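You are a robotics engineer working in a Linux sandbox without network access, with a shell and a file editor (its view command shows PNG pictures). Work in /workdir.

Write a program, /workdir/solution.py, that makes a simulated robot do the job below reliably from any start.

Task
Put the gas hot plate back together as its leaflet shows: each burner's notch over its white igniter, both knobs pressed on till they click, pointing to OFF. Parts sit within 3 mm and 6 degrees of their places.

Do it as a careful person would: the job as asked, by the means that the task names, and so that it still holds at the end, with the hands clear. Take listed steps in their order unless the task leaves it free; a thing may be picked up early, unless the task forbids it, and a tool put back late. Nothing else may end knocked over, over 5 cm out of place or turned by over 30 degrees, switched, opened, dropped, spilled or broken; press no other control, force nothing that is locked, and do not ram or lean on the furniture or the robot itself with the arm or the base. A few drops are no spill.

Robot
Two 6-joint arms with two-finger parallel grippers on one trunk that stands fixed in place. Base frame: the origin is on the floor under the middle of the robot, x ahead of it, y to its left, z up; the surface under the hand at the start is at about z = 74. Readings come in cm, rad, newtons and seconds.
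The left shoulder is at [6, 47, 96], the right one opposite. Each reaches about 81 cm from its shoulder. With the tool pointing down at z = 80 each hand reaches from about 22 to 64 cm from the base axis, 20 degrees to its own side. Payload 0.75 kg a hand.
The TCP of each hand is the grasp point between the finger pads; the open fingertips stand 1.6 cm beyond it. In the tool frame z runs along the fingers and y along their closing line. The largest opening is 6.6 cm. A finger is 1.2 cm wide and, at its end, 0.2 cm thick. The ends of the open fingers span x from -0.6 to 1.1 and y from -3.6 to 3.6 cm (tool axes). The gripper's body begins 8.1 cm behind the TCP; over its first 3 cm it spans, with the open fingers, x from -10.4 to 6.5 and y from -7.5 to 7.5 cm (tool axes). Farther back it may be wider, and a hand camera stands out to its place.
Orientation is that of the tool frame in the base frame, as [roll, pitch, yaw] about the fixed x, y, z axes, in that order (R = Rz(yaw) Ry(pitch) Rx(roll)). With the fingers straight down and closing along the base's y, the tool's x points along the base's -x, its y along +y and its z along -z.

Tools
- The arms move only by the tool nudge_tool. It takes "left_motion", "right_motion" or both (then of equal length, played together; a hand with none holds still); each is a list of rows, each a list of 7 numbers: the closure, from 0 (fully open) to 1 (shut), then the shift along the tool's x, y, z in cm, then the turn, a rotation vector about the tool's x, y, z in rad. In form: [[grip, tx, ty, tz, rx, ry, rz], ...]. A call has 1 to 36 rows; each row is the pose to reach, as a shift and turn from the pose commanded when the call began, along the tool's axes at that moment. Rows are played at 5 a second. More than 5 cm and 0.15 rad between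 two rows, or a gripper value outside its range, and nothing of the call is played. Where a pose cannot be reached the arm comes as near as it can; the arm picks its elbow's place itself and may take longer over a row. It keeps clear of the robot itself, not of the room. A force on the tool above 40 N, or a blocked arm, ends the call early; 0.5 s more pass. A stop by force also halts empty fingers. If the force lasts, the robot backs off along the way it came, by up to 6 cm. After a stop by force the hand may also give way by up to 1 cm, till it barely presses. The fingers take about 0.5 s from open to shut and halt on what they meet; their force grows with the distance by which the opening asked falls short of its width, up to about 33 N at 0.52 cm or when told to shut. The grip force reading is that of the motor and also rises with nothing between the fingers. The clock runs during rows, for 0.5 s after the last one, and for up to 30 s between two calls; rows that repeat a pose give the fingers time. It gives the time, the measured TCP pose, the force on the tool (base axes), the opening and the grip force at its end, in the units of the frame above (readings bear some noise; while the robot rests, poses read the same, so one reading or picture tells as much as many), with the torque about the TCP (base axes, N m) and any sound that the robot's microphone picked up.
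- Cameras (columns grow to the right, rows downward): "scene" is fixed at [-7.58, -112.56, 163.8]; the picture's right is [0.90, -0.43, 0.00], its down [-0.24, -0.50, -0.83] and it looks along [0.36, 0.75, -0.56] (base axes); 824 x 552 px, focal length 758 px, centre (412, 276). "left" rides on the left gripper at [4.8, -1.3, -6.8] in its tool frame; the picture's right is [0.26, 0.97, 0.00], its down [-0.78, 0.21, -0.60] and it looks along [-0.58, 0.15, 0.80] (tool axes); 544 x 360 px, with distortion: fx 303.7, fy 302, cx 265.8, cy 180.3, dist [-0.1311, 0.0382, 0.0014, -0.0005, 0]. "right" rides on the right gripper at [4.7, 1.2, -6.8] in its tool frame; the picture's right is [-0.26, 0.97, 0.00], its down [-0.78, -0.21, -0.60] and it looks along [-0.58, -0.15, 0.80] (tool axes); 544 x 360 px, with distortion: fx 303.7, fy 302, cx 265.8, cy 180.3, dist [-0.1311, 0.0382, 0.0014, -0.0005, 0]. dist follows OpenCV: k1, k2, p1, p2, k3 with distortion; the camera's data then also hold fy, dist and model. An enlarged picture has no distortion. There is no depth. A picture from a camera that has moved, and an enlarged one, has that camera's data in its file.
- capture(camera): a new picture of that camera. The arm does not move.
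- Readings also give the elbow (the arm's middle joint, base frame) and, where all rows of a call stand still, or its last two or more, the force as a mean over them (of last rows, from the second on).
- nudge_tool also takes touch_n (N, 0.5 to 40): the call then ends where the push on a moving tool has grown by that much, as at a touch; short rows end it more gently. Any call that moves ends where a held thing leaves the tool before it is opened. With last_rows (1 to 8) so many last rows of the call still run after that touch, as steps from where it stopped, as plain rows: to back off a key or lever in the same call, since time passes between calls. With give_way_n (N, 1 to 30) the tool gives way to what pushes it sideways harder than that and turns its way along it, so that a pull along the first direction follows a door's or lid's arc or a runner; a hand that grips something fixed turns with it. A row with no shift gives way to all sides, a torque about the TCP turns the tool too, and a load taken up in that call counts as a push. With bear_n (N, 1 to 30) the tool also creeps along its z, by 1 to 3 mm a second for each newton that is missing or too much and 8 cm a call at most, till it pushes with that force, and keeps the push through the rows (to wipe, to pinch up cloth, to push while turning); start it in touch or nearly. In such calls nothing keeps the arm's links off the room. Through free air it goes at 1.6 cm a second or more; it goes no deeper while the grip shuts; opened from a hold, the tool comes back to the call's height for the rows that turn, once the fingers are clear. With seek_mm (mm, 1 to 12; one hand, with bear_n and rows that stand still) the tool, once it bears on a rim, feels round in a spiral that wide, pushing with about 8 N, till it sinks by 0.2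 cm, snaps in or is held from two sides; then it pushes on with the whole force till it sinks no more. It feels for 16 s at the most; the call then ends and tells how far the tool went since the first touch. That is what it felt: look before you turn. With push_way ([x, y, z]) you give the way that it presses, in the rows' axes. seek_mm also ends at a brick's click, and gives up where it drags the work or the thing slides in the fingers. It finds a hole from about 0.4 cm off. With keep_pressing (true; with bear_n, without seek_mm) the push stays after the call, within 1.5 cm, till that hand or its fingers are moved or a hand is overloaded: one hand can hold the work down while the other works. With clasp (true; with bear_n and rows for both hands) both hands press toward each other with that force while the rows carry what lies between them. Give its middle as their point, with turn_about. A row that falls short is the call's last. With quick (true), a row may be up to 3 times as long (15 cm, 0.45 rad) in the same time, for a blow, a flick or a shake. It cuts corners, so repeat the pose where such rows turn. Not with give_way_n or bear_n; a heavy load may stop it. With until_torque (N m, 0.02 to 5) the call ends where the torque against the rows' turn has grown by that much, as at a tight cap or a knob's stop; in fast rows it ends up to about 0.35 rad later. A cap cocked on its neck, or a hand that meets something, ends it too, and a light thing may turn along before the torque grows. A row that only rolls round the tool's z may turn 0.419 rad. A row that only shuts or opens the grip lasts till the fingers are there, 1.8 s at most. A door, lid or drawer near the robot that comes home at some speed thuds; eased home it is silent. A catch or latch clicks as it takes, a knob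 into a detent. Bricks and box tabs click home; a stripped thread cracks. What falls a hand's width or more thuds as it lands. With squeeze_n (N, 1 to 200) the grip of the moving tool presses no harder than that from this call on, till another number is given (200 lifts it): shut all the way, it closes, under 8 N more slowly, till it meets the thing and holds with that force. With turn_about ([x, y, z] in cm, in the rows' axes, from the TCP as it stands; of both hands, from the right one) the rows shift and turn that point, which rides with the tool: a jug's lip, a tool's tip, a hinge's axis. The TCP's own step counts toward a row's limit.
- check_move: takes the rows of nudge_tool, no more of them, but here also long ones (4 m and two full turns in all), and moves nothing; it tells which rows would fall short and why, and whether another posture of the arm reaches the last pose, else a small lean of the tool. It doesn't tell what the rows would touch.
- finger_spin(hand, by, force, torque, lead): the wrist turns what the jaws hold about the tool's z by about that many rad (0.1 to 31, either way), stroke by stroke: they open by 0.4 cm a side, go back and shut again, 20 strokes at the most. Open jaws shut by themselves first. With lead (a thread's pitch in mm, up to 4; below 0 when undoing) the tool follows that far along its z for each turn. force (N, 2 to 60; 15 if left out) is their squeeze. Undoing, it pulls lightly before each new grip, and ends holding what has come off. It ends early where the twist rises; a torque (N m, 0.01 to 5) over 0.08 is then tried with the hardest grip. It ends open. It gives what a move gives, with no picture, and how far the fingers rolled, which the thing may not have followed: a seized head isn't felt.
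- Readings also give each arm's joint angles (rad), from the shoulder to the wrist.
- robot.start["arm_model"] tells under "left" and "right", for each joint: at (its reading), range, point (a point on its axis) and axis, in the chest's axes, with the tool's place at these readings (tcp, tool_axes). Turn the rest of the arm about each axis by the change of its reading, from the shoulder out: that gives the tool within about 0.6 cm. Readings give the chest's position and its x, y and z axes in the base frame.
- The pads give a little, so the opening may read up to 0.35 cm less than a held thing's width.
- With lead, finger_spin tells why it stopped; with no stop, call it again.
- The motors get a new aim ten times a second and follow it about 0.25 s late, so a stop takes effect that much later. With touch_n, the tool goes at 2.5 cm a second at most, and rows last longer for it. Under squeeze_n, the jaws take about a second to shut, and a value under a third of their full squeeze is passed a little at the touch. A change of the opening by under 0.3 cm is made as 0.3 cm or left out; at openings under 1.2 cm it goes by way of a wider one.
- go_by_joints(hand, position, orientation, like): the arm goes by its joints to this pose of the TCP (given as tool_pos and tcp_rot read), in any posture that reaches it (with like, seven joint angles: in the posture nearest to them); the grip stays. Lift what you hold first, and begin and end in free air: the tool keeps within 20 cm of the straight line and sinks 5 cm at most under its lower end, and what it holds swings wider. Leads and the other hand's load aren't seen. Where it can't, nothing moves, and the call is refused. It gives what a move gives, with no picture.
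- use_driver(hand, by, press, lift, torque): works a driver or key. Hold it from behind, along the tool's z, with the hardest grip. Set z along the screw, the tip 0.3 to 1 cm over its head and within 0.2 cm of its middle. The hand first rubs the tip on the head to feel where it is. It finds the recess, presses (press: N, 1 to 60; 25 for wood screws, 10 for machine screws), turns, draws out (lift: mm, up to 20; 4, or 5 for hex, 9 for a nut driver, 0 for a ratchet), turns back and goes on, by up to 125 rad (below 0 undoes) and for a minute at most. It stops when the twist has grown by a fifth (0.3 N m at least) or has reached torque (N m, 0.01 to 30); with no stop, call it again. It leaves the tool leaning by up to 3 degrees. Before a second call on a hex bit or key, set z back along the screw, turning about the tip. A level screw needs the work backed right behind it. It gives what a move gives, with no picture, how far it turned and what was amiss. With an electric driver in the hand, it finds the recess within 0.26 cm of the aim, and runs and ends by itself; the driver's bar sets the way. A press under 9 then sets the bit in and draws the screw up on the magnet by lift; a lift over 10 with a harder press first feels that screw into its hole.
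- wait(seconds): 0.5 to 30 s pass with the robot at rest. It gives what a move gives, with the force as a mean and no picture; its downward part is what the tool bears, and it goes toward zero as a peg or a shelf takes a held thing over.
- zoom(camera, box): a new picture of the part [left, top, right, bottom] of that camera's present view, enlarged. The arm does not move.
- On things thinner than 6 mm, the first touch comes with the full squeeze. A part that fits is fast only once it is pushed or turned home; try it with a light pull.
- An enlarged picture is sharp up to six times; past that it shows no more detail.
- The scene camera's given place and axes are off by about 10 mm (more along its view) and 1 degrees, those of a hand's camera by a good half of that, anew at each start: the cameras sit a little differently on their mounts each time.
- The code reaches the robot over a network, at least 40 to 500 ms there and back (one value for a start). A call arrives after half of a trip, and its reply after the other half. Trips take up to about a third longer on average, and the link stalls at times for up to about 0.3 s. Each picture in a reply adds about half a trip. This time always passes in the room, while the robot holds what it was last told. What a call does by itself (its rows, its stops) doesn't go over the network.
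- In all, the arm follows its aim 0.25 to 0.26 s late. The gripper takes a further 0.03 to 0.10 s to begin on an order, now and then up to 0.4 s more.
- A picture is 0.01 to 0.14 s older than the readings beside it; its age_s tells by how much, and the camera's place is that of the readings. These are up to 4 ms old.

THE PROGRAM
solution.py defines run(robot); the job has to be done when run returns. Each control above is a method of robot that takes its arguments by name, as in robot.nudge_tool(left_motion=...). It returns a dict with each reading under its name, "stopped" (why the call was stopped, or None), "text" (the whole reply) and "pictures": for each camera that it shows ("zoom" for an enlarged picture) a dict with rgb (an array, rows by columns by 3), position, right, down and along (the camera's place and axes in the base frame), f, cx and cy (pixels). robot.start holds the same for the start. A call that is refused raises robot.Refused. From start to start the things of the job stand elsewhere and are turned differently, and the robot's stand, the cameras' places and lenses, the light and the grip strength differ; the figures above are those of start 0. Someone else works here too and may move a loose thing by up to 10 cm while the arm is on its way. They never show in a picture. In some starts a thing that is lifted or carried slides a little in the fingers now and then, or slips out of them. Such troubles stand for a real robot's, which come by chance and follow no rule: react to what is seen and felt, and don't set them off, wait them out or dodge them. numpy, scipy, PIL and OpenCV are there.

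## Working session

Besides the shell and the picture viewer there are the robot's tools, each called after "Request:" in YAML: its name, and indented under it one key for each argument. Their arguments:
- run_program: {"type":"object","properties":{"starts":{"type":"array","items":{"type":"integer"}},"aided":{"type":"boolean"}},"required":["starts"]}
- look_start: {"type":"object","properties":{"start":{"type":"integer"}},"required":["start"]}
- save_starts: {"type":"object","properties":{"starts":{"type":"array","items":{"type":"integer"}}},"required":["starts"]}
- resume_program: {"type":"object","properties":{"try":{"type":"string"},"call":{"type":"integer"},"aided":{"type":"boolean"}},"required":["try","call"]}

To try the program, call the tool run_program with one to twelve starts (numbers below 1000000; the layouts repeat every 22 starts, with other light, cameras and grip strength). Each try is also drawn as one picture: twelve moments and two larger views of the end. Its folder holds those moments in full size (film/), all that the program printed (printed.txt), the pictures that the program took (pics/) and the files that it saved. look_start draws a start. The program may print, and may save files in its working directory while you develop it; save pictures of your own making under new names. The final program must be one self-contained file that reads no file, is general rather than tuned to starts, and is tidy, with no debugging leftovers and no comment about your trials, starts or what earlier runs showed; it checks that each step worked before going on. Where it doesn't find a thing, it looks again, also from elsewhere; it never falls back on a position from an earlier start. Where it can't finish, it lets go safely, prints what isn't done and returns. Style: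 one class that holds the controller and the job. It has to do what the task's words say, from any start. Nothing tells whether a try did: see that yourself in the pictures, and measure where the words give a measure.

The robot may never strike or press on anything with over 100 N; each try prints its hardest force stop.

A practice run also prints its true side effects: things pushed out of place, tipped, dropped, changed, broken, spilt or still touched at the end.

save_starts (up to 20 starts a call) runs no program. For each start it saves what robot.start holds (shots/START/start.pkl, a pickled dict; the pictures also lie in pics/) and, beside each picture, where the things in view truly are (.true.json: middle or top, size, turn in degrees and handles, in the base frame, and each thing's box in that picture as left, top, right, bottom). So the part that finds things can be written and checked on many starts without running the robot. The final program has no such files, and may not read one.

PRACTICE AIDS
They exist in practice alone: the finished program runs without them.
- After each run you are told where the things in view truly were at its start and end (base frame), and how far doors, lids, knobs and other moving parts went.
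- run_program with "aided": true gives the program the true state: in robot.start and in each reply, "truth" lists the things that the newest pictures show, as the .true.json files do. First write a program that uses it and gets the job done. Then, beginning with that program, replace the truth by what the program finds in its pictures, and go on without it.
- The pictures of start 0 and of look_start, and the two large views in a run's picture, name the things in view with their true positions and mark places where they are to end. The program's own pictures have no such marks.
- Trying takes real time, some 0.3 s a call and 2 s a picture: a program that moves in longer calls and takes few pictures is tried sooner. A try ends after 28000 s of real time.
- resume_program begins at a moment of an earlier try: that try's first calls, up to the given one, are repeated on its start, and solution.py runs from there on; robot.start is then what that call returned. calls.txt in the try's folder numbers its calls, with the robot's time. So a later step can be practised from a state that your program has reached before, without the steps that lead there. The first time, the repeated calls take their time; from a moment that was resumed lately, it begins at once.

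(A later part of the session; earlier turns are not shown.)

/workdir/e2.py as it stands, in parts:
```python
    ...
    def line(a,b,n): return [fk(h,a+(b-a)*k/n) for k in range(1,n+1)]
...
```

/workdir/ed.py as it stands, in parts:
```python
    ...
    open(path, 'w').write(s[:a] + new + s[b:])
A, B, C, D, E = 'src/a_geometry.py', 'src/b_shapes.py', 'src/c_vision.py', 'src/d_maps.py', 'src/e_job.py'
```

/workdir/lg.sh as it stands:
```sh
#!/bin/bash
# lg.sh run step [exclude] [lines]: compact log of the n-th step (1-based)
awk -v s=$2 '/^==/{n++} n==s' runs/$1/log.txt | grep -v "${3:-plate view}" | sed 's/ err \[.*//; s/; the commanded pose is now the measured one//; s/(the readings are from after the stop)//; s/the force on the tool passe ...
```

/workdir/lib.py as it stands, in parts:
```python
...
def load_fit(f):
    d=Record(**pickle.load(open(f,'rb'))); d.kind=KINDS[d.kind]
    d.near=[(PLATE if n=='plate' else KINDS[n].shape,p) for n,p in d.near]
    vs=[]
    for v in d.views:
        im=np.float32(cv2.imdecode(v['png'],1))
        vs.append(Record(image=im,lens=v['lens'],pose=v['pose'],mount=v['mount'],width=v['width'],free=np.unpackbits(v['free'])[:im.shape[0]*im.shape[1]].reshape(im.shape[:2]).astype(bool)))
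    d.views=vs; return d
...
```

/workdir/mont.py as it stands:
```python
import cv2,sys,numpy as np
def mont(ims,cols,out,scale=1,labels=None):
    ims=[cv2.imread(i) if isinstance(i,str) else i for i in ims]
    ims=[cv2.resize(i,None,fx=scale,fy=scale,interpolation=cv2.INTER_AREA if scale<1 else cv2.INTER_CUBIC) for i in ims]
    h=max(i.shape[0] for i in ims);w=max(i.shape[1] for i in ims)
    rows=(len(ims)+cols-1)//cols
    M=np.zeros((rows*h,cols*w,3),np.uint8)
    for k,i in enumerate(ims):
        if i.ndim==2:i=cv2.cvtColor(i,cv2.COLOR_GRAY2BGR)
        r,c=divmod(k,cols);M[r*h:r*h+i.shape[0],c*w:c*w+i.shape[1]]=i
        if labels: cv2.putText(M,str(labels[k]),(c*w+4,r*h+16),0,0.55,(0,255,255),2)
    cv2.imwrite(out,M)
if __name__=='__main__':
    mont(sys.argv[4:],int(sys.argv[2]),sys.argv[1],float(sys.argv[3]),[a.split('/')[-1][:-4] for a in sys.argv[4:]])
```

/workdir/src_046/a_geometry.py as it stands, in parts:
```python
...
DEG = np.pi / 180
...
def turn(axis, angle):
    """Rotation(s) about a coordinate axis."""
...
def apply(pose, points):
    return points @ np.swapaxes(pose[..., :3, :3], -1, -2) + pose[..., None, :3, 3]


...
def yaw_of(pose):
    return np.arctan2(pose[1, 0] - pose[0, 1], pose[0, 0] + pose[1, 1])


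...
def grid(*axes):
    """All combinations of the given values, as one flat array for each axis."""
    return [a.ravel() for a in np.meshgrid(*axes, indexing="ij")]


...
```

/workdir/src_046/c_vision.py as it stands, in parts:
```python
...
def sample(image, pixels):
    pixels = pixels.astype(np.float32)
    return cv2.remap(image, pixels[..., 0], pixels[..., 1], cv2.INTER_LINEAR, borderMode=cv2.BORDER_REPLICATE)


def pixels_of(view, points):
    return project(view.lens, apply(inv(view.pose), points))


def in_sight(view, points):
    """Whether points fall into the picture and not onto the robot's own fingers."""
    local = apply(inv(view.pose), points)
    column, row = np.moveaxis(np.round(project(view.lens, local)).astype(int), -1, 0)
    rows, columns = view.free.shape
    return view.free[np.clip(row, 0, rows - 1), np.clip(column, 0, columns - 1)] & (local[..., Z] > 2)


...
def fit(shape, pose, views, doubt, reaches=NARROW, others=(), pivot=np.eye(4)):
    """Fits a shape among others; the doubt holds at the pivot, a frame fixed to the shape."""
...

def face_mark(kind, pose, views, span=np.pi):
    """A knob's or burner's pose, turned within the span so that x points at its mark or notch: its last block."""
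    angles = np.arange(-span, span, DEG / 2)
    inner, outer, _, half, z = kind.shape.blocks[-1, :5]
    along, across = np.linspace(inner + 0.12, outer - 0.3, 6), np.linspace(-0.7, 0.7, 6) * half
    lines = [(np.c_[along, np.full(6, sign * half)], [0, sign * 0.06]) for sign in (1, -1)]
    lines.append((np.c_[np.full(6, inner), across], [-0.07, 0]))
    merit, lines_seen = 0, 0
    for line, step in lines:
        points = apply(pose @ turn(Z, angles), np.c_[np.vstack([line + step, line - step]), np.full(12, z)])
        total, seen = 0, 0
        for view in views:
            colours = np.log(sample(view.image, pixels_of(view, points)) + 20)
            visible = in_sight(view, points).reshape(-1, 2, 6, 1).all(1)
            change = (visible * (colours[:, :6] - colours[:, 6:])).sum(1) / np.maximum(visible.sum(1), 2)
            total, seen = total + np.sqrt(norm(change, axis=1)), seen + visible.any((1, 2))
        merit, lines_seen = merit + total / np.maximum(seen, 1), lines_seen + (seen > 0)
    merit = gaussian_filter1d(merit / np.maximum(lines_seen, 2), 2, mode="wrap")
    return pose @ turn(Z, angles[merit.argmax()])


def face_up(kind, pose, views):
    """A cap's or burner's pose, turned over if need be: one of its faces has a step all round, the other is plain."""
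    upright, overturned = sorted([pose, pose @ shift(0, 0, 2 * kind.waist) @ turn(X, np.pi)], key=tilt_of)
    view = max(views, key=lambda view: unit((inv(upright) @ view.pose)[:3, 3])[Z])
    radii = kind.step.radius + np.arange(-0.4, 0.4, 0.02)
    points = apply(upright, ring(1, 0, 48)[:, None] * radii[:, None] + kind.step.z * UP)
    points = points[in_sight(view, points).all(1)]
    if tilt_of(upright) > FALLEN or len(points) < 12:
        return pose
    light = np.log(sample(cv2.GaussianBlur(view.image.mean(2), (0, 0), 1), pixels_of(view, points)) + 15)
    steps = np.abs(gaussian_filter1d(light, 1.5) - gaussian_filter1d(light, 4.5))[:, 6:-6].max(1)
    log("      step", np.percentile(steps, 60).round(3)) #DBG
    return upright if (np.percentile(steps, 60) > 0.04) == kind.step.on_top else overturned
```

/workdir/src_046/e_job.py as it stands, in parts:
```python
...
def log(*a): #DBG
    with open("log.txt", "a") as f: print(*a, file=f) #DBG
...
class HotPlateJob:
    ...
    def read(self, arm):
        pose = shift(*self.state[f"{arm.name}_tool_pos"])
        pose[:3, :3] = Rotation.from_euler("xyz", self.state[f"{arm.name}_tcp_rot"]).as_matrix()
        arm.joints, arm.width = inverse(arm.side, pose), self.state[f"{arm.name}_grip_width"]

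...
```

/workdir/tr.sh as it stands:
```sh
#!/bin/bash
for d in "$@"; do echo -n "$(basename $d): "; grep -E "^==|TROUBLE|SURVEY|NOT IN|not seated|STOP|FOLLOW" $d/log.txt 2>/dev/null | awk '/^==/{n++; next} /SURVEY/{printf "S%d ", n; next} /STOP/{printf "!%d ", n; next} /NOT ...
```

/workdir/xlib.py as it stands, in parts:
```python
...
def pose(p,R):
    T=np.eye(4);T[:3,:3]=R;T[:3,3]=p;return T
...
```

```bash
cd /workdir; ./tr.sh runs/046_*; ./lg.sh 046_start53 3 'plate 0\|settle\|lower' | cut -c1-3000
```

```text
046_start45: S0 r1 r5 r13 
046_start46: S0 r2 r5 !14 
046_start50: S0 
046_start51: S0 [1 knob is no longer where it lay] S1 r1 r2 N2 !3 [3 right arm stopped: stopped in row 4 (rig] S3 r5 
046_start53: S0 r1 N1 r2 [3 drip pan is no longer where it lay] S3 [3 drip pan has slipped] [3 drip pan has slipped] [3 drip pan has slipped] [3 drip pan has slipped] [3 drip pan has slipped] [3 drip pan has slipped] [3 drip pan has slipped] [3 drip pan has slipped] 
046_start57: S0 r1 r2 N5 r6 
046_start58: S0 
046_start60: S0 r1 
046_start63: S0 r2 [3 drip pan is no longer where it lay] S3 N5 N5 [5 large burner does not go into its place] 
046_start64: S0 
== drip pan 9.5 1103.3|[fit34] drip pan 0.82 414 n1 [32.68 35.56 75.34] tilt 1.4 yaw -0.0|[fit35] drip pan 0.80 398 n1 [32.68 35.56 75.33] tilt 0.0 yaw -0.0|plan cost 1.4 left w0.2 lean 21 None [1.4 inf]|[fit36] drip pan 0.02 8 n3 [32.68 35.56 75.33] tilt 0.0 yaw -0.0|TROUBLE the drip pan is no longer where it lay|[fit37] drip pan 0.13 63 n14 [32.68 35.56 75.33] tilt 0.0 yaw -0.0|[fit38] drip pan 0.12 31 n14 [32.68 35.56 75.33] tilt 0.0 yaw -0.0|SURVEY 2 4|found drip pan 1.00 [36.6 27.8 75.4] tilt 1 yaw 0|[fit39] drip pan 0.76 386 n2 [36.56 27.93 75.37] tilt 2.3 yaw -0.0|[fit40] drip pan 0.75 373 n1 [36.57 27.93 75.38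] tilt 0.0 yaw -0.0|plan cost 0.7 left w0.2 lean 16 None [0.7 inf]|[fit41] drip pan 1.00 144 n1 [36.65 27.91 75.47] tilt 0.0 yaw -0.0|[fit42] drip pan 1.00 116 n1 [36.66 27.89 75.51] tilt 0.1 yaw -0.0|at grasp [-0.051 -0.025 0.021 -0.001 -0.002 -0.004]|width 0.11|[fit43] drip pan 1.00 21 n1 [36.87 27.92 78.75] tilt 0.4 yaw 0.0|held width 0.11 [0.253 0.014 0.047 0.005 -0.004 0.003]|place tip 0 [0.67 0.76 1.23 0.26 0.9 1.46]|[fit44] drip pan 0.60 12 n8 [53.32 4.74 86.41] tilt 0.5 yaw 159.7|held width 0.11 [0.216 0.014 0.029 0.005 -0.003 0.003]|[fit45] drip pan 0.00 0 n10 [53.39 4.63 84.05] tilt 0.5 yaw 159.9|[fit46] drip pan 0.00 0 n10 [53.39 4.63 84.05] tilt 0.5 yaw 159.9|TROUBLE the drip pan has slipped|lay at [35.25 23. 75.417] tilt 0 [0.72 0.8 1.37 -0.2 1.31 -1.06]|[fit47] drip pan 0.94 466 n1 [35.26 23.09 75.36] tilt 1.1 yaw 0.1|[fit48] drip pan 0.92 453 n1 [35.26 23.09 75.36] tilt 0.0 yaw 0.1|plan cost 0.7 left w0.2 lean 13 None [0.7 inf]|[fit49] drip pan 1.00 128 n1 [35.32 23.05 75.45] tilt 0.0 yaw 0.1|[fit50] drip pan 1.00 108 n1 [35.32 23.08 75.49] tilt 0.1 yaw 0.1|at grasp [-0.089 -0.061 0.142 -0. -0. -0.005]|width 0.11|[fit51] drip pan 1.00 21 n1 [35.37 22.96 78.6 ] tilt 0.5 yaw 0.2|held width 0.11 [0.181 0.013 -0.099 0.001 -0.003 0.001]|place tip 0 [0.69 0.76 1.22 0.18 0.89 1.52]|[fit52] drip pan 0.65 13 n8 [53.41 4.65 86.68] tilt 0.1 yaw 160.0|held width 0.11 [0.217 0.013 -0.108 0.003 -0.004 0.002]|[fit53] drip pan 0.00 0 n10 [53.35 4.55 84.08] tilt 0.4 yaw 160.0|[fit54] drip pan 0.00 0 n10 [53.35 4.55 84.08] tilt 0.4 yaw 160.0|TROUBLE the drip pan has slipped|lay at [35.25 23. 75.417] tilt 0 [0.7 0.78 1.4 -0.16 1.27 -1.09]|[fit55] drip pan 0.97 479 n1 [35.18 22.83 75.39] tilt 0.8 yaw 0.2|[fit56] drip pan 0.96 472 n1 [35.18 22.83 75.39] tilt 0.0 yaw 0.2|plan cost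 0.7 left w0.2 lean 13 None [0.7 inf]|[fit57] drip pan 0.99 128 n1 [35.23 22.83 75.46] tilt 0.0 yaw 0.2|[fit58] drip pan 1.00 108 n1 [35.23 22.83 75.5 ] tilt 0.1 yaw 0.2|at grasp [-0.1 -0.042 -0.023 -0.004 0. -0.001]|width 0.11|[fit59] drip pan 0.95 20 n1 [35.24 22.68 78.75] tilt 0.7 yaw 0.1|held width 0.11 [0.093 0.008 0.011 0.001 -0.001 0.001]|place tip 0 [0.69 0.76 1.22 0.18 0.89 1.53]|[fit60] drip pan 0.48 12 n10 [53.33 4.65 86.48] tilt 0.4 yaw 159.8|[fit61] drip pan 0.65 13 n8 [53.29 4.69 86.59] tilt 0.1 yaw 159.8|held width 0.11 [0.106 0.042 -0.07 0.006 -0.00
```

```bash
cd /workdir; cat e6.py; cat f1.py; python e6.py 2 runs/046_start53/fit04{2,3,4,5}.pkl
```

```text
from lib import *
import sys
ims=[]
for f in sys.argv[2:]:
    d=load_fit(f); v=d.views[-1]; pose=d.found.pose
    e=outline(d.kind.shape,pose,v,d.near)
    px,ac,_=edge_pixels(v.lens,inv(v.pose)@pose,e)
    sc=v.lens.focal[0]/np.median(apply(inv(v.pose)@pose,e.points)[:,2])
    off,st=find_edges(v.image,px,ac,e.mix,np.clip(.08*sc,2,40))
    ok=(np.abs(off)<max(.9,.045*sc))&(st>3)
    c=px.mean(0); r=max(np.abs(px-c).max()+12,40); S=480/(2*r)
    M=np.float32([[S,0,240-S*c[0]],[0,S,240-S*c[1]]])
    im=cv2.warpAffine((255*(v.image[...,::-1]/255.)**0.7).astype(np.uint8),M,(480,480),flags=cv2.INTER_CUBIC)
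    for p,o in zip((px-c)*S+240,ok): cv2.circle(im,tuple(np.round(p*16).astype(int)),20,(0,255,0) if o else (0,0,255),-1,cv2.LINE_AA,4)
    cv2.putText(im,f[-7:-4]+' %.2f'%ok.mean(),(4,18),0,.6,(255,255,0),2); ims.append(im)
n=int(sys.argv[1])
while len(ims)%n: ims.append(0*ims[0])
cv2.imwrite('v/a.png',np.vstack([np.hstack(ims[i:i+n]) for i in range(0,len(ims),n)]))
from lib import *
import sys
ims=[]
for f in sys.argv[2:]:
    d=load_fit(f); pose=d.found.pose
    for v in d.views:
        px=pixels_of(v,apply(pose,d.kind.shape.edges[:,:3]))
        c=(px.max(0)+px.min(0))/2; r=np.abs(px-c).max()+10; S=300/(2*r)
        M=np.float32([[S,0,150-S*c[0]],[0,S,150-S*c[1]]])
        im=cv2.warpAffine((255*(v.image[...,::-1]/255.)**0.7).astype(np.uint8),M,(300,300),flags=cv2.INTER_AREA)
        cv2.putText(im,f[5:-4].replace('_start',' ').replace('/fit',' '),(4,14),0,.45,(255,255,0),1); ims.append(im)
n=int(sys.argv[1])
while len(ims)%n: ims.append(0*ims[0])
cv2.imwrite('v/a.png',np.vstack([np.hstack(ims[i:i+n]) for i in range(0,len(ims),n)]))
```

View /workdir/v/a.png

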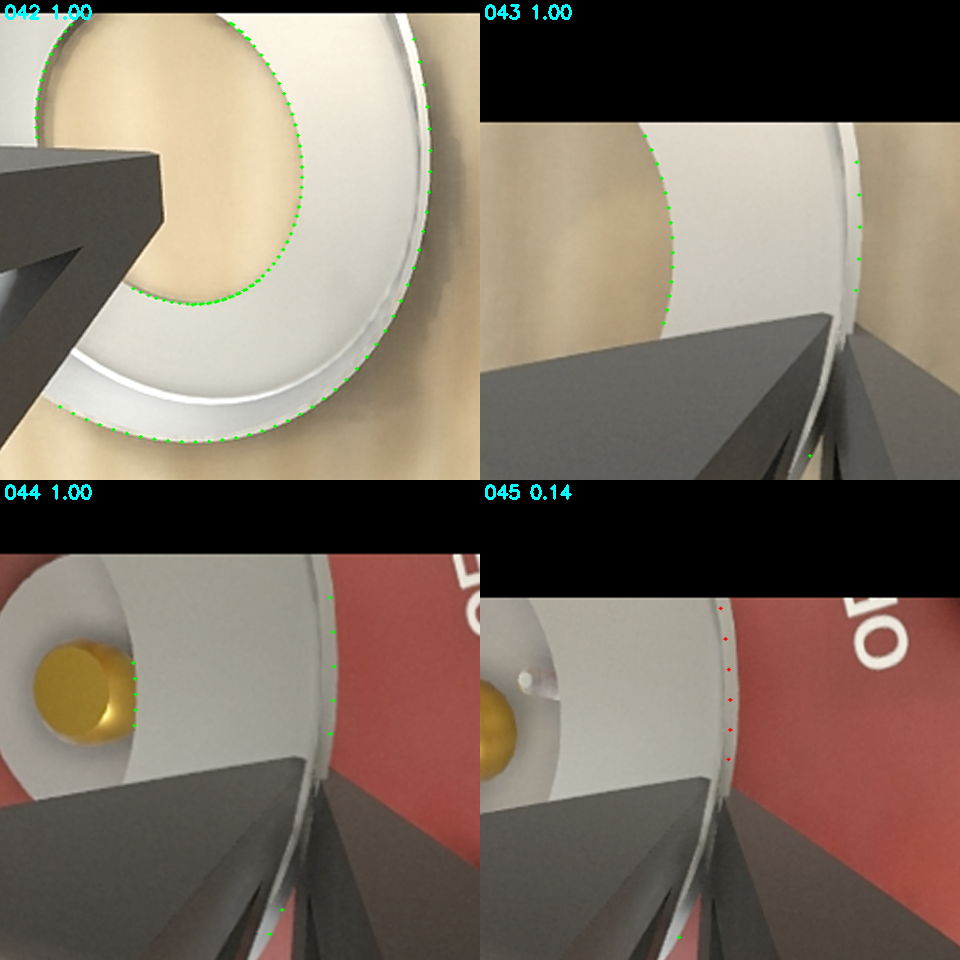

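```bash
cd /workdir; ./lg.sh 046_start63 5 'plate 0' | cut -c1-4200; echo; grep -h -B1 "held width 0\.[01]" runs/046_*/log.txt | grep "drip pan" | awk '{print $5}' | sort -n | uniq -c | awk '{printf "%s:%s ", $2,$1}'
```

```text
== large burner 9.5 1220.5|[fit47] large burner 0.92 366 n1 [35.39 27.78 75.22] tilt 1.0 yaw 148.6|step 0.143|[fit48] large burner 0.92 366 n1 [35.41 27.79 75.22] tilt 0.0 yaw 148.5|plan cost 6.3 left w5.6 lean 1 None [6.3 inf]|[fit49] large burner 0.88 170 n1 [35.35 27.8 75.23] tilt 0.0 yaw 148.4|[fit50] large burner 0.87 167 n1 [35.36 27.77 75.23] tilt 0.0 yaw 148.5|settle 0 miss 0.23 h 0.27|[fit51] large burner 0.85 167 n1 [35.36 27.79 75.25] tilt 0.0 yaw 148.6|settle 1 miss 0.08 h 0.16|lower -0.01 [0.01 -0.09 0.12] [2.9, -1.5, 6.2]|lower -0.21 [0.04 -0.09 -0.11] [3.1, -2.3, 6.1]|at grasp [-0.039 -0.09 0.107 0.002 -0.002 0.003]|width 5.4|[fit52] large burner 0.71 121 n8 [35.5 27.78 78.44] tilt 0.7 yaw 148.6|held width 5.4 [0.025 0.003 -0.141 -0. -0. -0. ]|place tip 0 [0.53 0.93 0.83 0.02 1.43 1.16]|[fit53] large burner 0.88 147 n1 [53.93 16.8 86.34] tilt 0.1 yaw 179.2|held width 5.4 [0.023 0.001 -0.15 0.001 -0.002 -0.001]|[fit54] large burner 0.68 115 n8 [53.84 16.74 83.62] tilt 0.6 yaw 179.0|held width 5.4 [0.025 0.003 -0.168 -0. 0. -0. ]|settle 0 miss 0.26 h -0.25|[fit55] large burner 0.73 120 n8 [53.99 16.82 83.73] tilt 0.3 yaw 162.8|held width 5.4 [0.022 0.003 -0.162 -0.002 -0. 0.289]|settle 1 miss 0.88 h -0.09|[fit56] large burner 0.73 119 n8 [54.06 16.65 83.88] tilt 0.2 yaw 170.6|held width 5.4 [0.025 0.003 -0.163 -0.003 -0.001 0.439]|settle 2 miss 0.54 h 0.03|[fit57] large burner 0.78 122 n8 [54.13 16.79 83.79] tilt 0.1 yaw 170.8|held width 5.4 [0.028 0.004 -0.165 -0.003 -0.002 0.589]|settle 3 miss 0.44 h -0.04|[fit58] large burner 0.82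 128 n3 [54.14 16.77 83.87] tilt 0.1 yaw 179.4|held width 5.4 [0.028 0.003 -0.163 -0.003 -0.002 0.588]|settle 4 miss 0.02 h 0.03|lower 0.08 [0.24 -0.08 1.35] [16.6, -7.9, 17.4]|lower -0.74 [0.42 -0.07 1.12] [7.8, -2.8, 18.9]|NOT IN|place tip 0 [0.53 0.91 0.86 0.02 1.41 1.74]|[fit59] large burner 0.77 125 n8 [53.85 16.76 86.05] tilt 12.0 yaw 179.3|held width 5.45 [-0.016 -0.022 -0.185 -0.004 0.21 0.589]|[fit60] large burner 0.77 120 n8 [53.92 16.74 83.74] tilt 0.5 yaw 179.2|held width 5.42 [-0.019 -0.008 -0.174 -0.005 0.22 0.589]|settle 0 miss 0.20 h -0.10|[fit61] large burner 0.78 122 n8 [54.03 16.73 83.8 ] tilt 0.3 yaw 179.5|held width 5.42 [-0.02 -0.009 -0.177 -0.004 0.22 0.589]|settle 1 miss 0.09 h -0.02|lower 0.15 [0.13 -0.07 1.32] [14.3, -9.7, 17.5]|lower -0.67 [0.33 -0.02 1. ] [7.9, -4.1, 18.2]|NOT IN|TROUBLE the large burner does not go into its place|lay at [50.151 30.427 75.335] tilt 0 [0.26 0.67 1.58 0.26 0.92 -1.3 ]|settle 0 miss 0.08 h 0.12|lower 0.0 [0.03 -0.11 0.29] [3.5, -0.3, 5.4]|lower -0.2 [0.01 -0.12 0.11] [3.6, 0.1, 5.8]|lower -0.4 [0.01 -0.12 -0.1 ] [4.1, 1.1, 7.9]|[fit62] large burner 0.83 346 n1 [50.2 30.45 75.21] tilt 1.0 yaw 31.1|step 0.162|[fit63] large burner 0.89 370 n1 [50.19 30.46 75.22] tilt 0.0 yaw 63.8|plan cost 0.8 left w5.6 lean 19 None [0.8 inf]|[fit64] large burner 0.98 192 n1 [50.17 30.43 75.22] tilt 0.0 yaw 63.6|[fit65] large burner 0.98 194 n1 [50.17 30.43 75.23] tilt 0.0 yaw 63.5|settle 0 miss 0.18 h 0.26|[fit66] large burner 0.98 192 n1 [50.17 30.44 75.23] tilt 0.0 yaw 63.4|settle 1 miss 0.02 h 0.10|lower 0.06 [-0.12 0.01 -0. ] [-0.8, 0.4, 5.7]|at grasp [0.026 0.115 0.011 -0.005 -0.001 -0.005]|width 5.52|[fit67] large burner 0.95 164 n1 [50.11 30.64 78.11] tilt 0.3 yaw 63.8|held width 5.52 [-0.011 0.017 -0.032 0. 0. -0.003]|place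 tip 0 [0.64 0.72 1.28 -0.29 0.98 -2.17]|[fit68] large burner 0.87 149 n1 [53.9 16.79 86. ] tilt 0.6 yaw 179.1|held width 5.52 [-0.008 0.014 -0.027 -0. 0. -0.002]|[fit69] large burner 0.83 142 n3 [53.96 16.83 83.78] tilt 0.2 yaw 179.8|held width 5.52 [-0.013 0.01 -0.031 -0. -0.001 -0.006]|settle 0 miss 0.21 h -0.07|[fit70] large burner 0.77 132 n8 [54.11 16.79 83.64] tilt 0.2 yaw 179.4|held width 5.52 [-0.012 0.009 -0.039 -0. -0.001 -0.006]|settle 1 miss 0.08 h -0.21|lower 0.34 [-0.05 -0.01 0.35] [4.0, -1.7, 4.8]|lower 0.11 [-0.05 -0.03 -0.01] [1.4, -1.4, 3.9]|[fit71] large burner 1.00 195 n1 [54.11 16.76 81.44] tilt 0.2 yaw 178.6|seat error [-0.01 0.06 -0.1 ] tilt 0.2 yaw -0.7

12:2 13:5 14:1 15:1 20:3 21:3 22:1 23:1 36:2 37:2 47:1 59:1 61:2 62:2 66:2 69:3 71:1 72:1 80:4 81:1 83:3 85:1 86:1 88:3 89:2 90:1 91:2 92:1 95:4 96:2 97:2 98:3 100:2 104:1 111:1 
```

```bash
cd /workdir; python e6.py 3 runs/046_start63/fit0{52,53,54,55,57,58}.pkl
```

```text
(no output)
```

View /workdir/v/a.png

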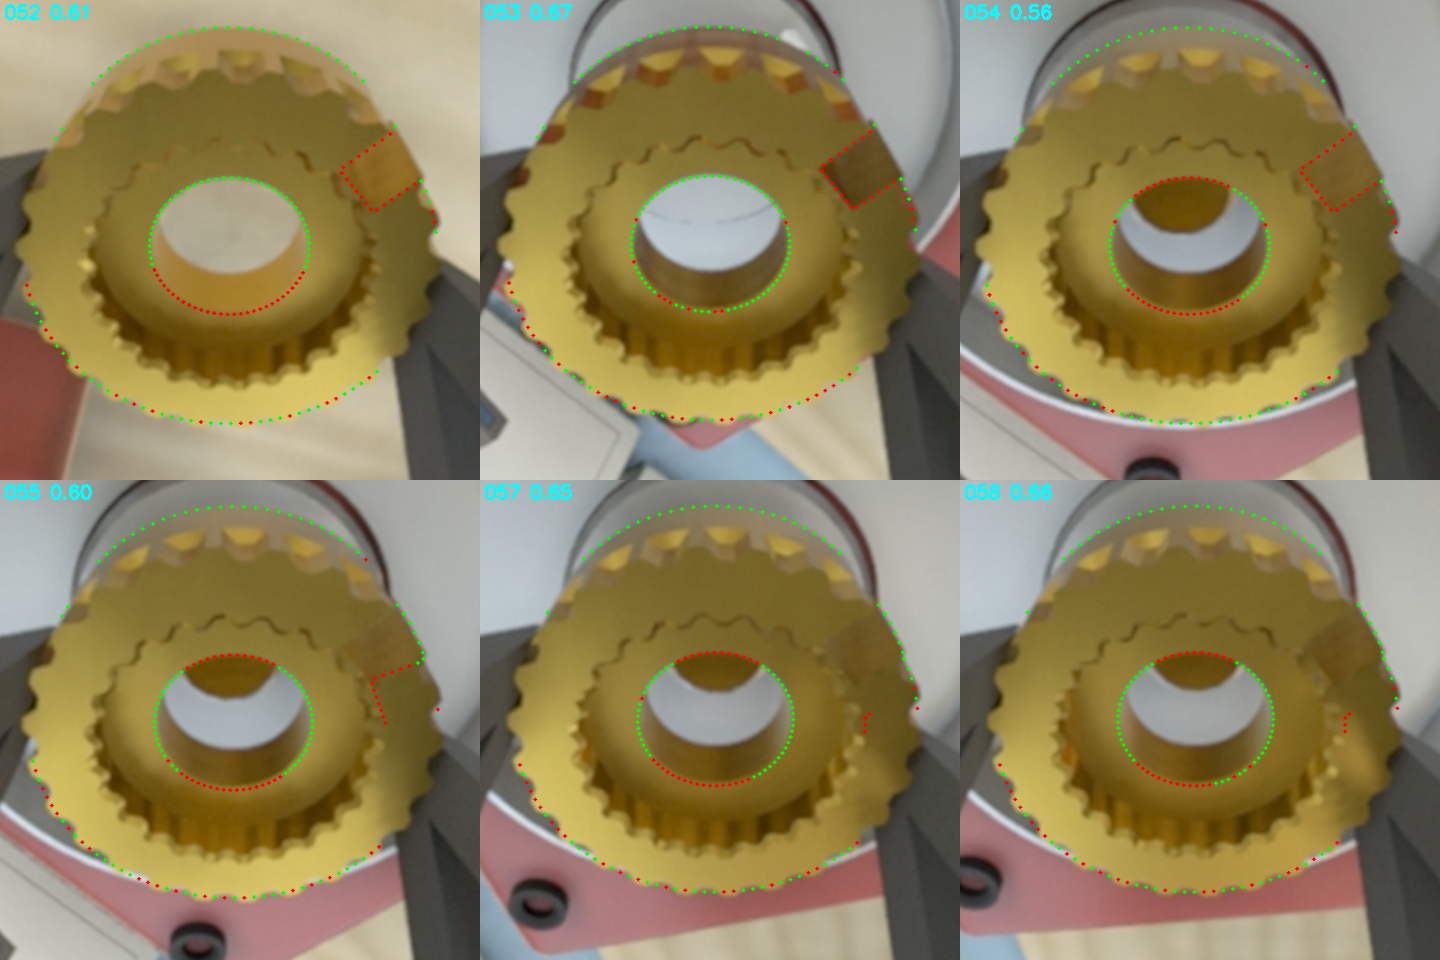

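```bash
cd /workdir; cat > n1.py <<'E'
from lib import *
import sys,re
for run in sorted(glob.glob('runs/046_*')+glob.glob('runs/041_*')):
    L=open(run+'/log.txt').read().split('\n'); out=[]
    for i,l in enumerate(L):
        m=re.match(r'\s+\[fit(\d+)\] (large|small) burner',l)
        if 'at grasp' in l and 'burner' in ''.join(L[i:i+3]): out.append('|')
        if m and 'held width' in L[i+1]:
            d=load_fit(f'{run}/fit{int(m[1]):03d}.pkl'); spin=float(L[i+1].strip(' ]').split()[-1])
            p=face_mark(d.kind,d.found.pose,d.views,40*DEG)
            out.append(f'{spin/DEG:.0f}/{spin/DEG-yaw_of(inv(d.found.pose)@p)/DEG:.0f}')
    print(run[5:],' '.join(out))
E
python n1.py
```

```text
041_start10 | -0/-0 -0/-0 -0/-1 -0/-18 -0/-19 -0/-18 | 1/1 1/1 1/1 1/1
041_start12 | -0/-0 -0/-0 -0/-0 | 1/2 1/2 1/2 1/2
041_start15 | 0/0 | 1/1 0/1 1/1 1/1 1/1 | 0/18 0/18 0/1 0/1
041_start16 | -0/0 | -0/-0 -0/0 -0/0 -0/-0 | 1/0 1/1 1/1 1/0
041_start17 | 0/0 | 0/0 0/0 0/1 0/1 | 0/0 -0/13 0/13 0/14 0/0 0/13 0/14
041_start19 | -0/1 -0/0 -0/0 -0/0 | -0/-0 -1/-1 -0/-1 -0/-1
041_start21 | -1/-1 | -0/-0 -0/-0 -0/-0 -0/-0 -0/-0 -0/-0 | 0/1 1/1 1/1 1/1 0/0
041_start3 | 0/0 0/1 0/1 0/1 | -0/-1 -4/-4 -4/-4 -4/-4
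041_start36 | 0/0 0/0 -0/-1 0/0 -0/-0 | 1/1 0/0 1/1
041_start8 | -1/-1 -1/-1 -1/-1 -1/-1 -1/-1 -1/-1 | 1/1 0/0 0/0
046_start45 | -0/-0 | 1/1 1/1 1/1 1/1 | -0/-1 -1/-1 -1/-1 -1/-2
046_start46 | 0/0 | -0/-0 0/1 -0/-0 -0/-0 -0/-0 | 0/0 -0/-1 0/-0 0/-0 0/-0
046_start50 | -1/-1 -1/-1 -2/-1 -2/-1 -1/-1 | -0/-1 -1/-1 -0/-1 -0/-1 -0/-1
046_start51 | 0/0 | -0/-0 -0/-0 -0/-0 | 0/0 1/2 1/2 1/2
046_start53 
046_start57 | 0/0 0/11 1/11 1/11 9/9 9/9 9/13 9/13 9/13 | 0/0 | -0/0 -0/-0 -0/-0
046_start58 | 0/0 3/3 3/3 3/3 3/3 3/3 | 1/1 0/1 0/1 0/1 1/1 1/1
046_start60 | -0/-0 -1/-4 -1/-4 -1/-4 | 0/1 1/1 1/1 1/1
046_start63 | -0/-0 -0/-0 -0/16 17/17 25/24 34/24 34/0 34/6 34/6 34/6 | -0/-0 -0/-0 -0/-0 -0/-0 | -0/-0 -0/-1 -0/-1 0/-0
046_start64 | 0/-0 1/1 0/0 0/0 | 1/2 1/2 1/1 1/1
```

```bash
cd /workdir; ./lg.sh 046_start57 5 'plate 0' | cut -c1-2600 | tr '|' '\n' | sed -n '8,60p' | cut -c1-100 | paste -sd'|'
```

```text
settle 0 miss 0.04 h 0.05|lower 0.13 [-0.14 -0.26 -0.08] [-4.5, -11.9, 5.6]|at grasp [-0.209 0.206 -0.074 -0.012 -0.004 -0.002]|width 5.51|[fit55] large burner 0.92 159 n1 [39.54 6.28 78.08] tilt 0.1 yaw 140.5|held width 5.51 [0.301 -0.014 -0.023 0.001 0.006 0.004]|place tip 0 [0.63 0.97 0.92 0.38 0.64 2.54]|[fit56] large burner 0.84 146 n3 [59.82 -2.55 86. ] tilt 0.5 yaw -178.3|held width 5.43 [0.447 -0.021 0.099 0.001 0.006 0.008]|[fit57] large burner 0.83 144 n3 [59.87 -2.79 83.65] tilt 0.4 yaw -178.3|held width 5.43 [0.481 -0.011 0.076 0.002 0.007 0.011]|settle 0 miss 0.13 h -0.23|[fit58] large burner 0.84 145 n3 [59.88 -2.81 83.53] tilt 0.6 yaw -178.3|held width 5.43 [0.486 -0.011 0.078 0.002 0.007 0.011]|settle 1 miss 0.13 h -0.35|[fit59] large burner 0.89 150 n3 [59.94 -2.79 83.87] tilt 0.2 yaw 170.9|held width 5.46 [0.49 -0.023 0.067 -0.115 0.007 0.155]|settle 2 miss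 0.60 h -0.03|[fit60] large burner 0.86 146 n1 [59.98 -2.76 83.86] tilt 0.1 yaw -178.6|held width 5.46 [0.489 -0.011 0.07 -0.115 0.008 0.159]|settle 3 miss 0.03 h -0.05|lower 0.15 [0.03 0.14 0.66] [3.6, 0.4, 5.9]|lower -0.38 [0.11 0.23 0.4 ] [8.2, 5.3, 6.4]|lower -0.67 [0.13 0.25 0.37] [0.5, -1.1, 8.6]|NOT IN|place tip 0 [0.59 1.03 0.81 0.5 0.78 2.27]|[fit61] large burner 0.87 148 n1 [59.75 -2.98 85.64] tilt 1.0 yaw -178.6|held width 5.43 [0.414 -0.021 0.088 -0.115 0.005 0.164]|[fit62] large burner 0.86 146 n3 [59.85 -2.79 83.63] tilt 0.7 yaw -177.9|held width 5.43 [0.426 -0.014 0.137 -0.115 0.004 0.161]|settle 0 miss 0.17 h -0.26|[fit63] large burner 0.86 147 n1 [59.94 -2.74 83.8 ] tilt 0.2 yaw -178.3|held width 5.43 [0.428 -0.016 0.136 -0.115 0.004 0.161]|settle 1 miss 0.09 h -0.10|lower 0.23 [-0.02 0.26 0.67] [3.9, 2.9, 5.6]|lower -0.32 [0.05 0.23 0.33] [5.4, 2.0, 7.0]|lower -0.52 [0.08 0.24 0.29] [5.0, 2.6, 7.6]|lower -0.59 [0.09 0.24 0.28] [-4.1, -3.9, 8.1]|[fit64] large burner 0.94 185 n1 [59.93 -2.76 81.38] tilt 0.2 yaw -176.5|seat error [0.01 -0.04 -0.15] tilt 0.2 yaw 1.9
```

```bash
cd /workdir; cat > n2.py <<'E'
from lib import *
import sys,re
# polar strips of the burner's top for held fits
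rows=[];names=[]
sel={'041_start10':(3,5),'041_start15':(6,7,8),'041_start17':(6,7,9),'046_start57':(0,1,3),'046_start63':(0,1,2,3),'046_start60':(0,1),'041_start3':(4,5),'046_start58':(0,1)}
for run,ks in sel.items():
    L=open('runs/'+run+'/log.txt').read().split('\n'); fs=[]
    for i,l in enumerate(L):
        m=re.match(r'\s+\[fit(\d+)\] (large|small) burner',l)
        if m and 'held width' in L[i+1]: fs.append(int(m[1]))
    for k in ks:
        d=load_fit(f'runs/{run}/fit{fs[k]:03d}.pkl'); v=d.views[0]; R=d.kind.radius
        a,r=np.meshgrid(np.arange(-45,45,0.33)*DEG,np.linspace(R+0.3,R-1.3,90))
        P=apply(d.found.pose,np.dstack([r*np.cos(a),r*np.sin(a),0*r+1.98]))
        im=sample(v.image,pixels_of(v,P)); im=(255*(im[...,::-1]/255)**0.8).astype(np.uint8); im[~in_sight(v,P),0]=200
        im=np.ascontiguousarray(im); cv2.putText(im,f'{run[4:]} {fs[k]}',(2,10),0,.35,(255,255,0),1); cv2.line(im,(136,80),(136,90),(0,0,255),1)
        rows.append(np.pad(im,((1,1),(1,1),(0,0))))
while len(rows)%4: rows.append(0*rows[0])
cv2.imwrite('v/a.png',np.vstack([np.hstack(rows[i:i+4]) for i in range(0,len(rows),4)]))
E
python n2.py
```

```text
(no output)
```

View /workdir/v/a.png

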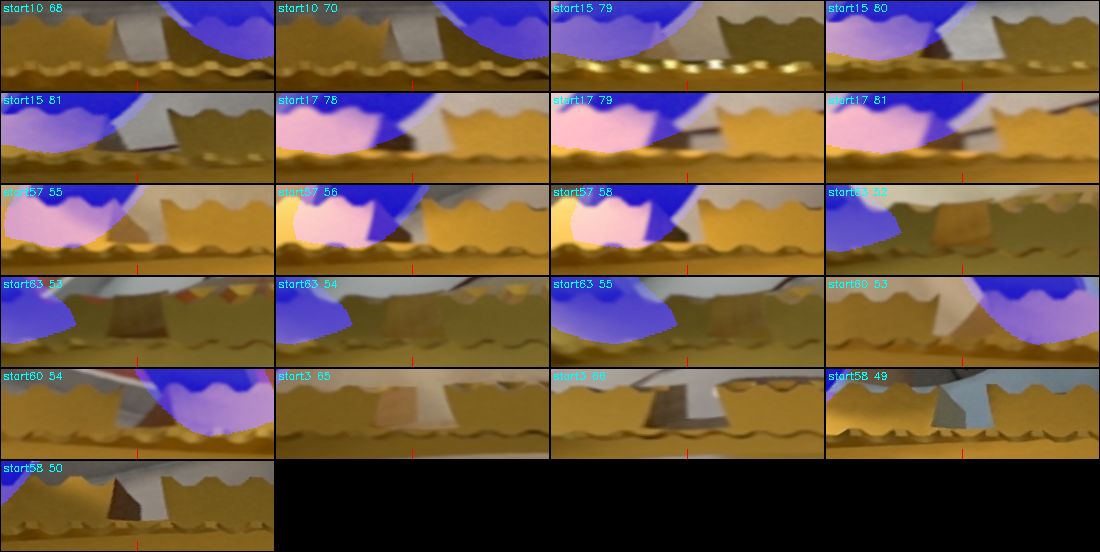

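```bash
cd /workdir; sed -i 's/p=face_mark(d.kind,d.found.pose,d.views,40\*DEG)/d.views[0].free[2:-2,2:-2]=True; p=face_mark(d.kind,d.found.pose,d.views,40*DEG)/; s/glob.glob(.runs\/041_\*.)/glob.glob("runs\/04[01]_*")/' n1.py; python n1.py
```

```text
040_start11 | -0/-0 -0/-0 -0/-0 -0/-0 | -0/-1 | -0/1 -1/0 -1/0 -1/0
040_start14 | -0/-0 2/3 2/3 1/3 | 1/2 1/2 1/2 1/2
040_start20 | 0/0 | -0/-0 0/0 0/-0 0/0 | 1/1 1/2 1/1
040_start23 | 0/0 | 0/-0 0/0 0/0 0/0 0/0 | -1/-1 -1/-1 -1/-1 -1/-1 -1/-1
040_start6 | -0/-0 -0/-0 -0/-0 -0/-0 -0/-4 | 1/1 1/1 1/1 1/1 1/1 | -0/-0 -0/0 -1/-2
040_start9 | 0/1 | -0/-0 1/1 -0/-0 -0/-0 | 0/1 1/1 0/1
041_start10 | -0/-0 -0/-0 -0/-1 -0/-1 -0/-1 -0/-1 | 1/1 1/1 1/1 1/1
041_start12 | -0/-0 -0/-0 -0/-0 | 1/2 1/2 1/2 1/2
041_start15 | 0/0 | 1/1 0/1 1/1 1/1 1/1 | 0/0 0/0 0/0 0/0
041_start16 | -0/0 | -0/-0 -0/0 -0/0 -0/-0 | 1/0 1/1 1/1 1/0
041_start17 | 0/0 | 0/0 0/0 0/1 0/1 | 0/0 -0/-0 0/0 0/0 0/0 0/-0 0/0
041_start19 | -0/1 -0/0 -0/0 -0/0 | -0/-0 -1/-1 -0/-1 -0/-1
041_start21 | -1/-1 | -0/-0 -0/-0 -0/-0 -0/-0 -0/-0 -0/-0 | 0/1 1/1 1/1 1/1 0/1
041_start3 | 0/0 0/1 0/1 0/1 | -0/-1 -4/-4 -4/-4 -4/-4
041_start36 | 0/0 0/0 -0/-1 0/0 -0/-0 | 1/1 0/0 1/1
041_start8 | -1/-1 -1/-1 -1/-1 -1/-1 -1/-1 -1/-1 | 1/1 0/0 0/0
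046_start45 | -0/-0 | 1/1 1/1 1/1 1/1 | -0/-1 -1/-1 -1/-1 -1/-2
046_start46 | 0/0 | -0/-0 0/1 -0/-0 -0/-0 -0/-0 | 0/0 -0/-1 0/0 0/0 0/0
046_start50 | -1/-2 -1/-1 -2/-1 -2/-1 -1/-1 | -0/-1 -1/-1 -0/-1 -0/-1 -0/-1
046_start51 | 0/0 | -0/-0 -0/-0 -0/-0 | 0/0 1/2 1/2 1/2
046_start53 
046_start57 | 0/0 0/5 1/5 1/5 9/2 9/3 9/12 9/11 9/11 | 0/0 | -0/0 -0/-0 -0/-0
046_start58 | 0/0 3/3 3/3 3/3 3/3 3/3 | 1/1 0/1 0/1 0/1 1/1 1/1
046_start60 | -0/0 -1/-4 -1/-3 -1/-3 | 0/1 1/1 1/1 1/1
046_start63 | -0/-0 -0/-0 -0/16 17/1 25/38 34/38 34/0 34/6 34/6 34/6 | -0/-0 -0/-0 -0/-0 -0/-0 | -0/-0 -0/-1 -0/-1 0/-0
046_start64 | 0/0 1/1 0/0 0/0 | 1/2 1/2 1/1 1/1
```

```bash
cd /workdir; cat > n3.py <<'E'
from lib import *
import sys,re
def face2(kind, pose, views, span=np.pi, cap=0.3):
    angles = np.arange(-span, span, DEG / 2)
    inner, outer, _, half, z = kind.shape.blocks[-1, :5]
    across = half * np.r_[-1.9, -1.55, -1.2, 1.2, 1.55, 1.9, np.linspace(-0.8, 0.8, 6)]
    patch = np.c_[tuple(grid(np.linspace(inner + 0.12, outer - 0.4, 5), across, [z]))]
    points = apply(pose @ turn(Z, angles), patch)
    total, seen = 0, 0
    for view in views:
        colours = np.log(sample(view.image, pixels_of(view, points)) + 20).reshape(-1, 5, 12, 3)
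        unlike = np.sqrt(np.minimum(norm(colours - colours[:, :, :6].mean(2, keepdims=True), axis=-1), cap))
        visible = in_sight(view, points).reshape(-1, 5, 12).all(2)
        total += (visible * (unlike[..., 6:].mean(2) - unlike[..., :6].mean(2))).sum(1)
        seen += visible.sum(1)
    merit = gaussian_filter1d(total / np.maximum(seen, 3), 2, mode="wrap")
    return pose @ turn(Z, angles[merit.argmax()]), merit.max()
if __name__=='__main__':
  for run in sorted(glob.glob('runs/046_*')+glob.glob('runs/04[01]_*')):
    L=open(run+'/log.txt').read().split('\n'); out=[]
    for i,l in enumerate(L):
        m=re.match(r'\s+\[fit(\d+)\] (large|small) burner',l)
        if 'at grasp' in l and 'burner' in ''.join(L[i:i+3]): out.append('|')
        if m and 'held width' in L[i+1]:
            d=load_fit(f'{run}/fit{int(m[1]):03d}.pkl'); s=[float(x) for x in L[i+1].strip(' ]').split('[')[1].split()]; spin=np.sign(s[5])*np.hypot(s[3],s[5])
            d.views[0].free[2:-2,2:-2]=True
            p,me=face2(d.kind,d.found.pose,d.views,40*DEG); q=face_mark(d.kind,d.found.pose,d.views,40*DEG)
            f=lambda p: round(spin/DEG-yaw_of(inv(d.found.pose)@p)/DEG)
            out.append(f'{f(p)}'+(f'/{f(q)}' if abs(f(p)-f(q))>1 else '')+(f'({me:.2f})' if me<0.15 else ''))
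    print(run[5:],' '.join(out))
E
python n3.py
```

```text
040_start11 | 0 0 0 0 | 0 | -4/1(0.10) 0 0 0
040_start14 | 0 1/3(0.10) 2(0.12) 3(0.14) | 2 2 2 2
040_start20 | 0 | -1 0(0.14) -1 -1(0.15) | 1 1 1
040_start23 | 0 | -1 0 0 0 0 | -1 -1 -1 -1 -1
040_start6 | 0 -1 0 0 -4 | 2 1 1 1 1 | 0 0 -3
040_start9 | -8/1(0.07) | 0(0.14) 1 0 0 | 3/1(0.01) 4/1(0.05) -3/1(0.06)
041_start10 | 2/0(0.07) 35/0(0.07) 36/-1(0.05) 2/-1(0.04) 36/-1(0.03) 2/-1(0.04) | 1 -2/1(0.12) -1/1(0.09) -1/1(0.09)
041_start12 | 0 0 0 | 2 1 1 1
041_start15 | 0 | 1 1 1 2 1 | 0 -2/0 -1(0.15) -2/0(0.13)
041_start16 | 1 | 0 0 0 0 | 1 0(0.12) 1(0.11) 0(0.10)
041_start17 | 0 | -31/0 0 0(0.14) 0(0.15) | 0 -1 -1 -1 -1 -1 -1
041_start19 | 1 0 0 0 | 0 -1 -1 -1
041_start21 | -1(0.15) | 0 0 0 0 0 0 | 0 1 1 1 0
041_start3 | 1 1 1 1 | -1 -5 -6 -5
041_start36 | 0 0 -1 0 -1 | 1 1 1
041_start8 | 0(0.12) -1 -1 -1 -1 -1 | 1 0 0
046_start45 | 0 | 0(0.14) 1(0.15) 1(0.15) 1 | 0 -2 -1 -1
046_start46 | 0 | 0 0 0 0 0 | 0(0.10) 0 0 0 0
046_start50 | -1 -1 -1 -1 -1 | -1 -1 -1 -1 -1
046_start51 | 0 | 0 0 0 | 1 2 2 2
046_start53 
046_start57 | -1 3/5(0.10) 3/5(0.10) 3/5(0.09) 42/5(0.10) 3/5(0.12) 13 13 13 | 0 | 35/0(0.09) -1(0.11) -2/0(0.09)
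046_start58 | 0 3 3 3 3 4 | 1 1 1 1 1 1
046_start60 | 0 -3 -3 -3 | 1 1 1 1
046_start63 | 0 0 -11/16(0.03) -10/1(0.01) -8/38(0.04) 11/38(0.02) 46/0 7 6 6 | 0 2/0(0.02) -3/0(0.03) -3/0(0.03) | 0 -1 0 0
046_start64 | 0 39/1(0.14) 38/0(0.13) 38/0 | 1 1 1 1
```

```bash
cd /workdir; cat > n4.py <<'E'
from lib import *
import sys,re,inspect
src=open('src/c_vision.py').read(); a=src.index('def face_mark'); b=src.index('def face_up')
exec(src[a:b].replace('return pose @ turn(Z, angles[merit.argmax()])','return angles,merit'))
for run in sorted(glob.glob('runs/046_*')+glob.glob('runs/04[01]_*')):
    L=open(run+'/log.txt').read().split('\n'); out=[]
    for i,l in enumerate(L):
        m=re.match(r'\s+\[fit(\d+)\] (large|small) burner',l)
        if 'at grasp' in l and 'burner' in ''.join(L[i:i+3]): out.append('|')
        if m and 'held width' in L[i+1]:
            d=load_fit(f'{run}/fit{int(m[1]):03d}.pkl'); s=[float(x) for x in L[i+1].strip(' ]').split('[')[1].split()]; spin=np.sign(s[5])*np.hypot(s[3],s[5])
            d.views[0].free[2:-2,2:-2]=True
            a,me=face_mark(d.kind,d.found.pose@turn(Z,spin),d.views,15*DEG)
            k=me.argmax(); gain=me[k]-me[np.abs(a)<1.3*DEG].max()
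            out.append(f'{-a[k]/DEG:.0f}:{me[k]*100:.0f}'+(f'+{gain*100:.0f}' if gain>0.005 else ''))
    print(run[5:],' '.join(out))
E
python n4.py
```

```text
040_start11 | -1:74 -1:74 -0:70 -0:71 | -1:88 | 0:114 0:127 0:126 0:127
040_start14 | -0:88 3:101+25 3:90+25 3:92+27 | 2:77+3 2:82+1 2:78+3 2:75+6
040_start20 | 0:66 | -0:74 -0:91 -0:95 -0:92 | 1:63 2:77+1 1:73+1
040_start23 | -0:106 | -0:50 -0:92 0:71 -0:72 0:71 | -1:75 -2:89 -1:93 -2:89 -1:92
040_start6 | -0:58 -1:82 -1:76 -1:76 -4:73+28 | 1:61+1 1:77 1:73 1:68 1:67 | -1:107 -0:92 -2:89+7
040_start9 | 1:63 | -0:97 1:84 -0:92 -1:97 | 0:75 0:91 1:104
041_start10 | -1:97 -1:90 -1:90 -1:90 -1:90 -1:91 | 1:79 1:105 1:98 1:94
041_start12 | -0:76 -0:83 -0:80 | 2:87+3 1:90+1 1:88+1 1:84+1
041_start15 | -0:84 | 1:77 1:82 1:73 1:73 1:74 | -0:79 -0:99 -0:87 -0:89
041_start16 | -0:63 | -0:58 -0:73 -0:67 -0:67 | 0:77 0:85 0:88 0:83
041_start17 | -0:81 | -0:93 0:80 0:96 0:93 | 0:73 -1:94 -0:93 -0:94 0:89 -0:86 -0:94
041_start19 | 1:49 0:87 0:58 0:54 | -1:116 -1:91 -1:97 -1:97
041_start21 | -2:97+1 | -0:108 -0:81 -0:91 -0:92 -0:94 -0:94 | 1:67 1:83 1:82 1:80 1:82
041_start3 | 0:92 1:78 0:74 0:74 | -1:82 -5:84+42 -6:75+34 -6:76+39
041_start36 | -0:85 -0:91 -1:90 -0:84 -0:84 | 1:73 0:79 1:74
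041_start8 | -1:105 -1:82 -1:95 -1:94 -2:96 -1:95 | 1:109 -0:110 0:109
046_start45 | -0:78 | 1:60 1:93+1 1:84+1 1:83+1 | -1:64 -1:92 -2:97 -2:97+1
046_start46 | -0:76 | -0:85 0:74 -1:94 -0:94 -1:94 | 0:92 -1:105 -0:107 -0:98 -0:106
046_start50 | -2:77+2 -1:108 -1:101 -1:100 -1:100 | -1:87 -1:81 -1:82 -1:80 -1:81
046_start51 | -0:74 | -1:72 -0:88 -0:79 | -0:69 2:99+5 2:90+5 2:90+6
046_start53 
046_start57 | -0:69 5:85+46 5:88+45 5:90+48 4:92+49 4:85+46 13:120+75 13:100+54 13:104+60 | 0:91 | 0:74 -0:91 -1:108
046_start58 | -0:88 3:91+24 3:84+24 3:82+24 3:83+25 3:83+26 | 1:81 1:79 1:74 1:72 1:74 1:73
046_start60 | -0:69 -4:75+23 -4:76+19 -4:77+20 | 1:88 1:72 1:75 1:75
046_start63 | -0:45 -0:65 -0:32 1:34 1:32 0:34 -0:44 6:85+55 6:71+43 5:70+43 | -0:84 -1:78 -0:78 -0:79 | -0:134 -1:100 -1:92 -0:91
046_start64 | -0:62 0:106 0:103 -0:105 | 1:88+2 1:81+1 1:76+1 1:74+1
```

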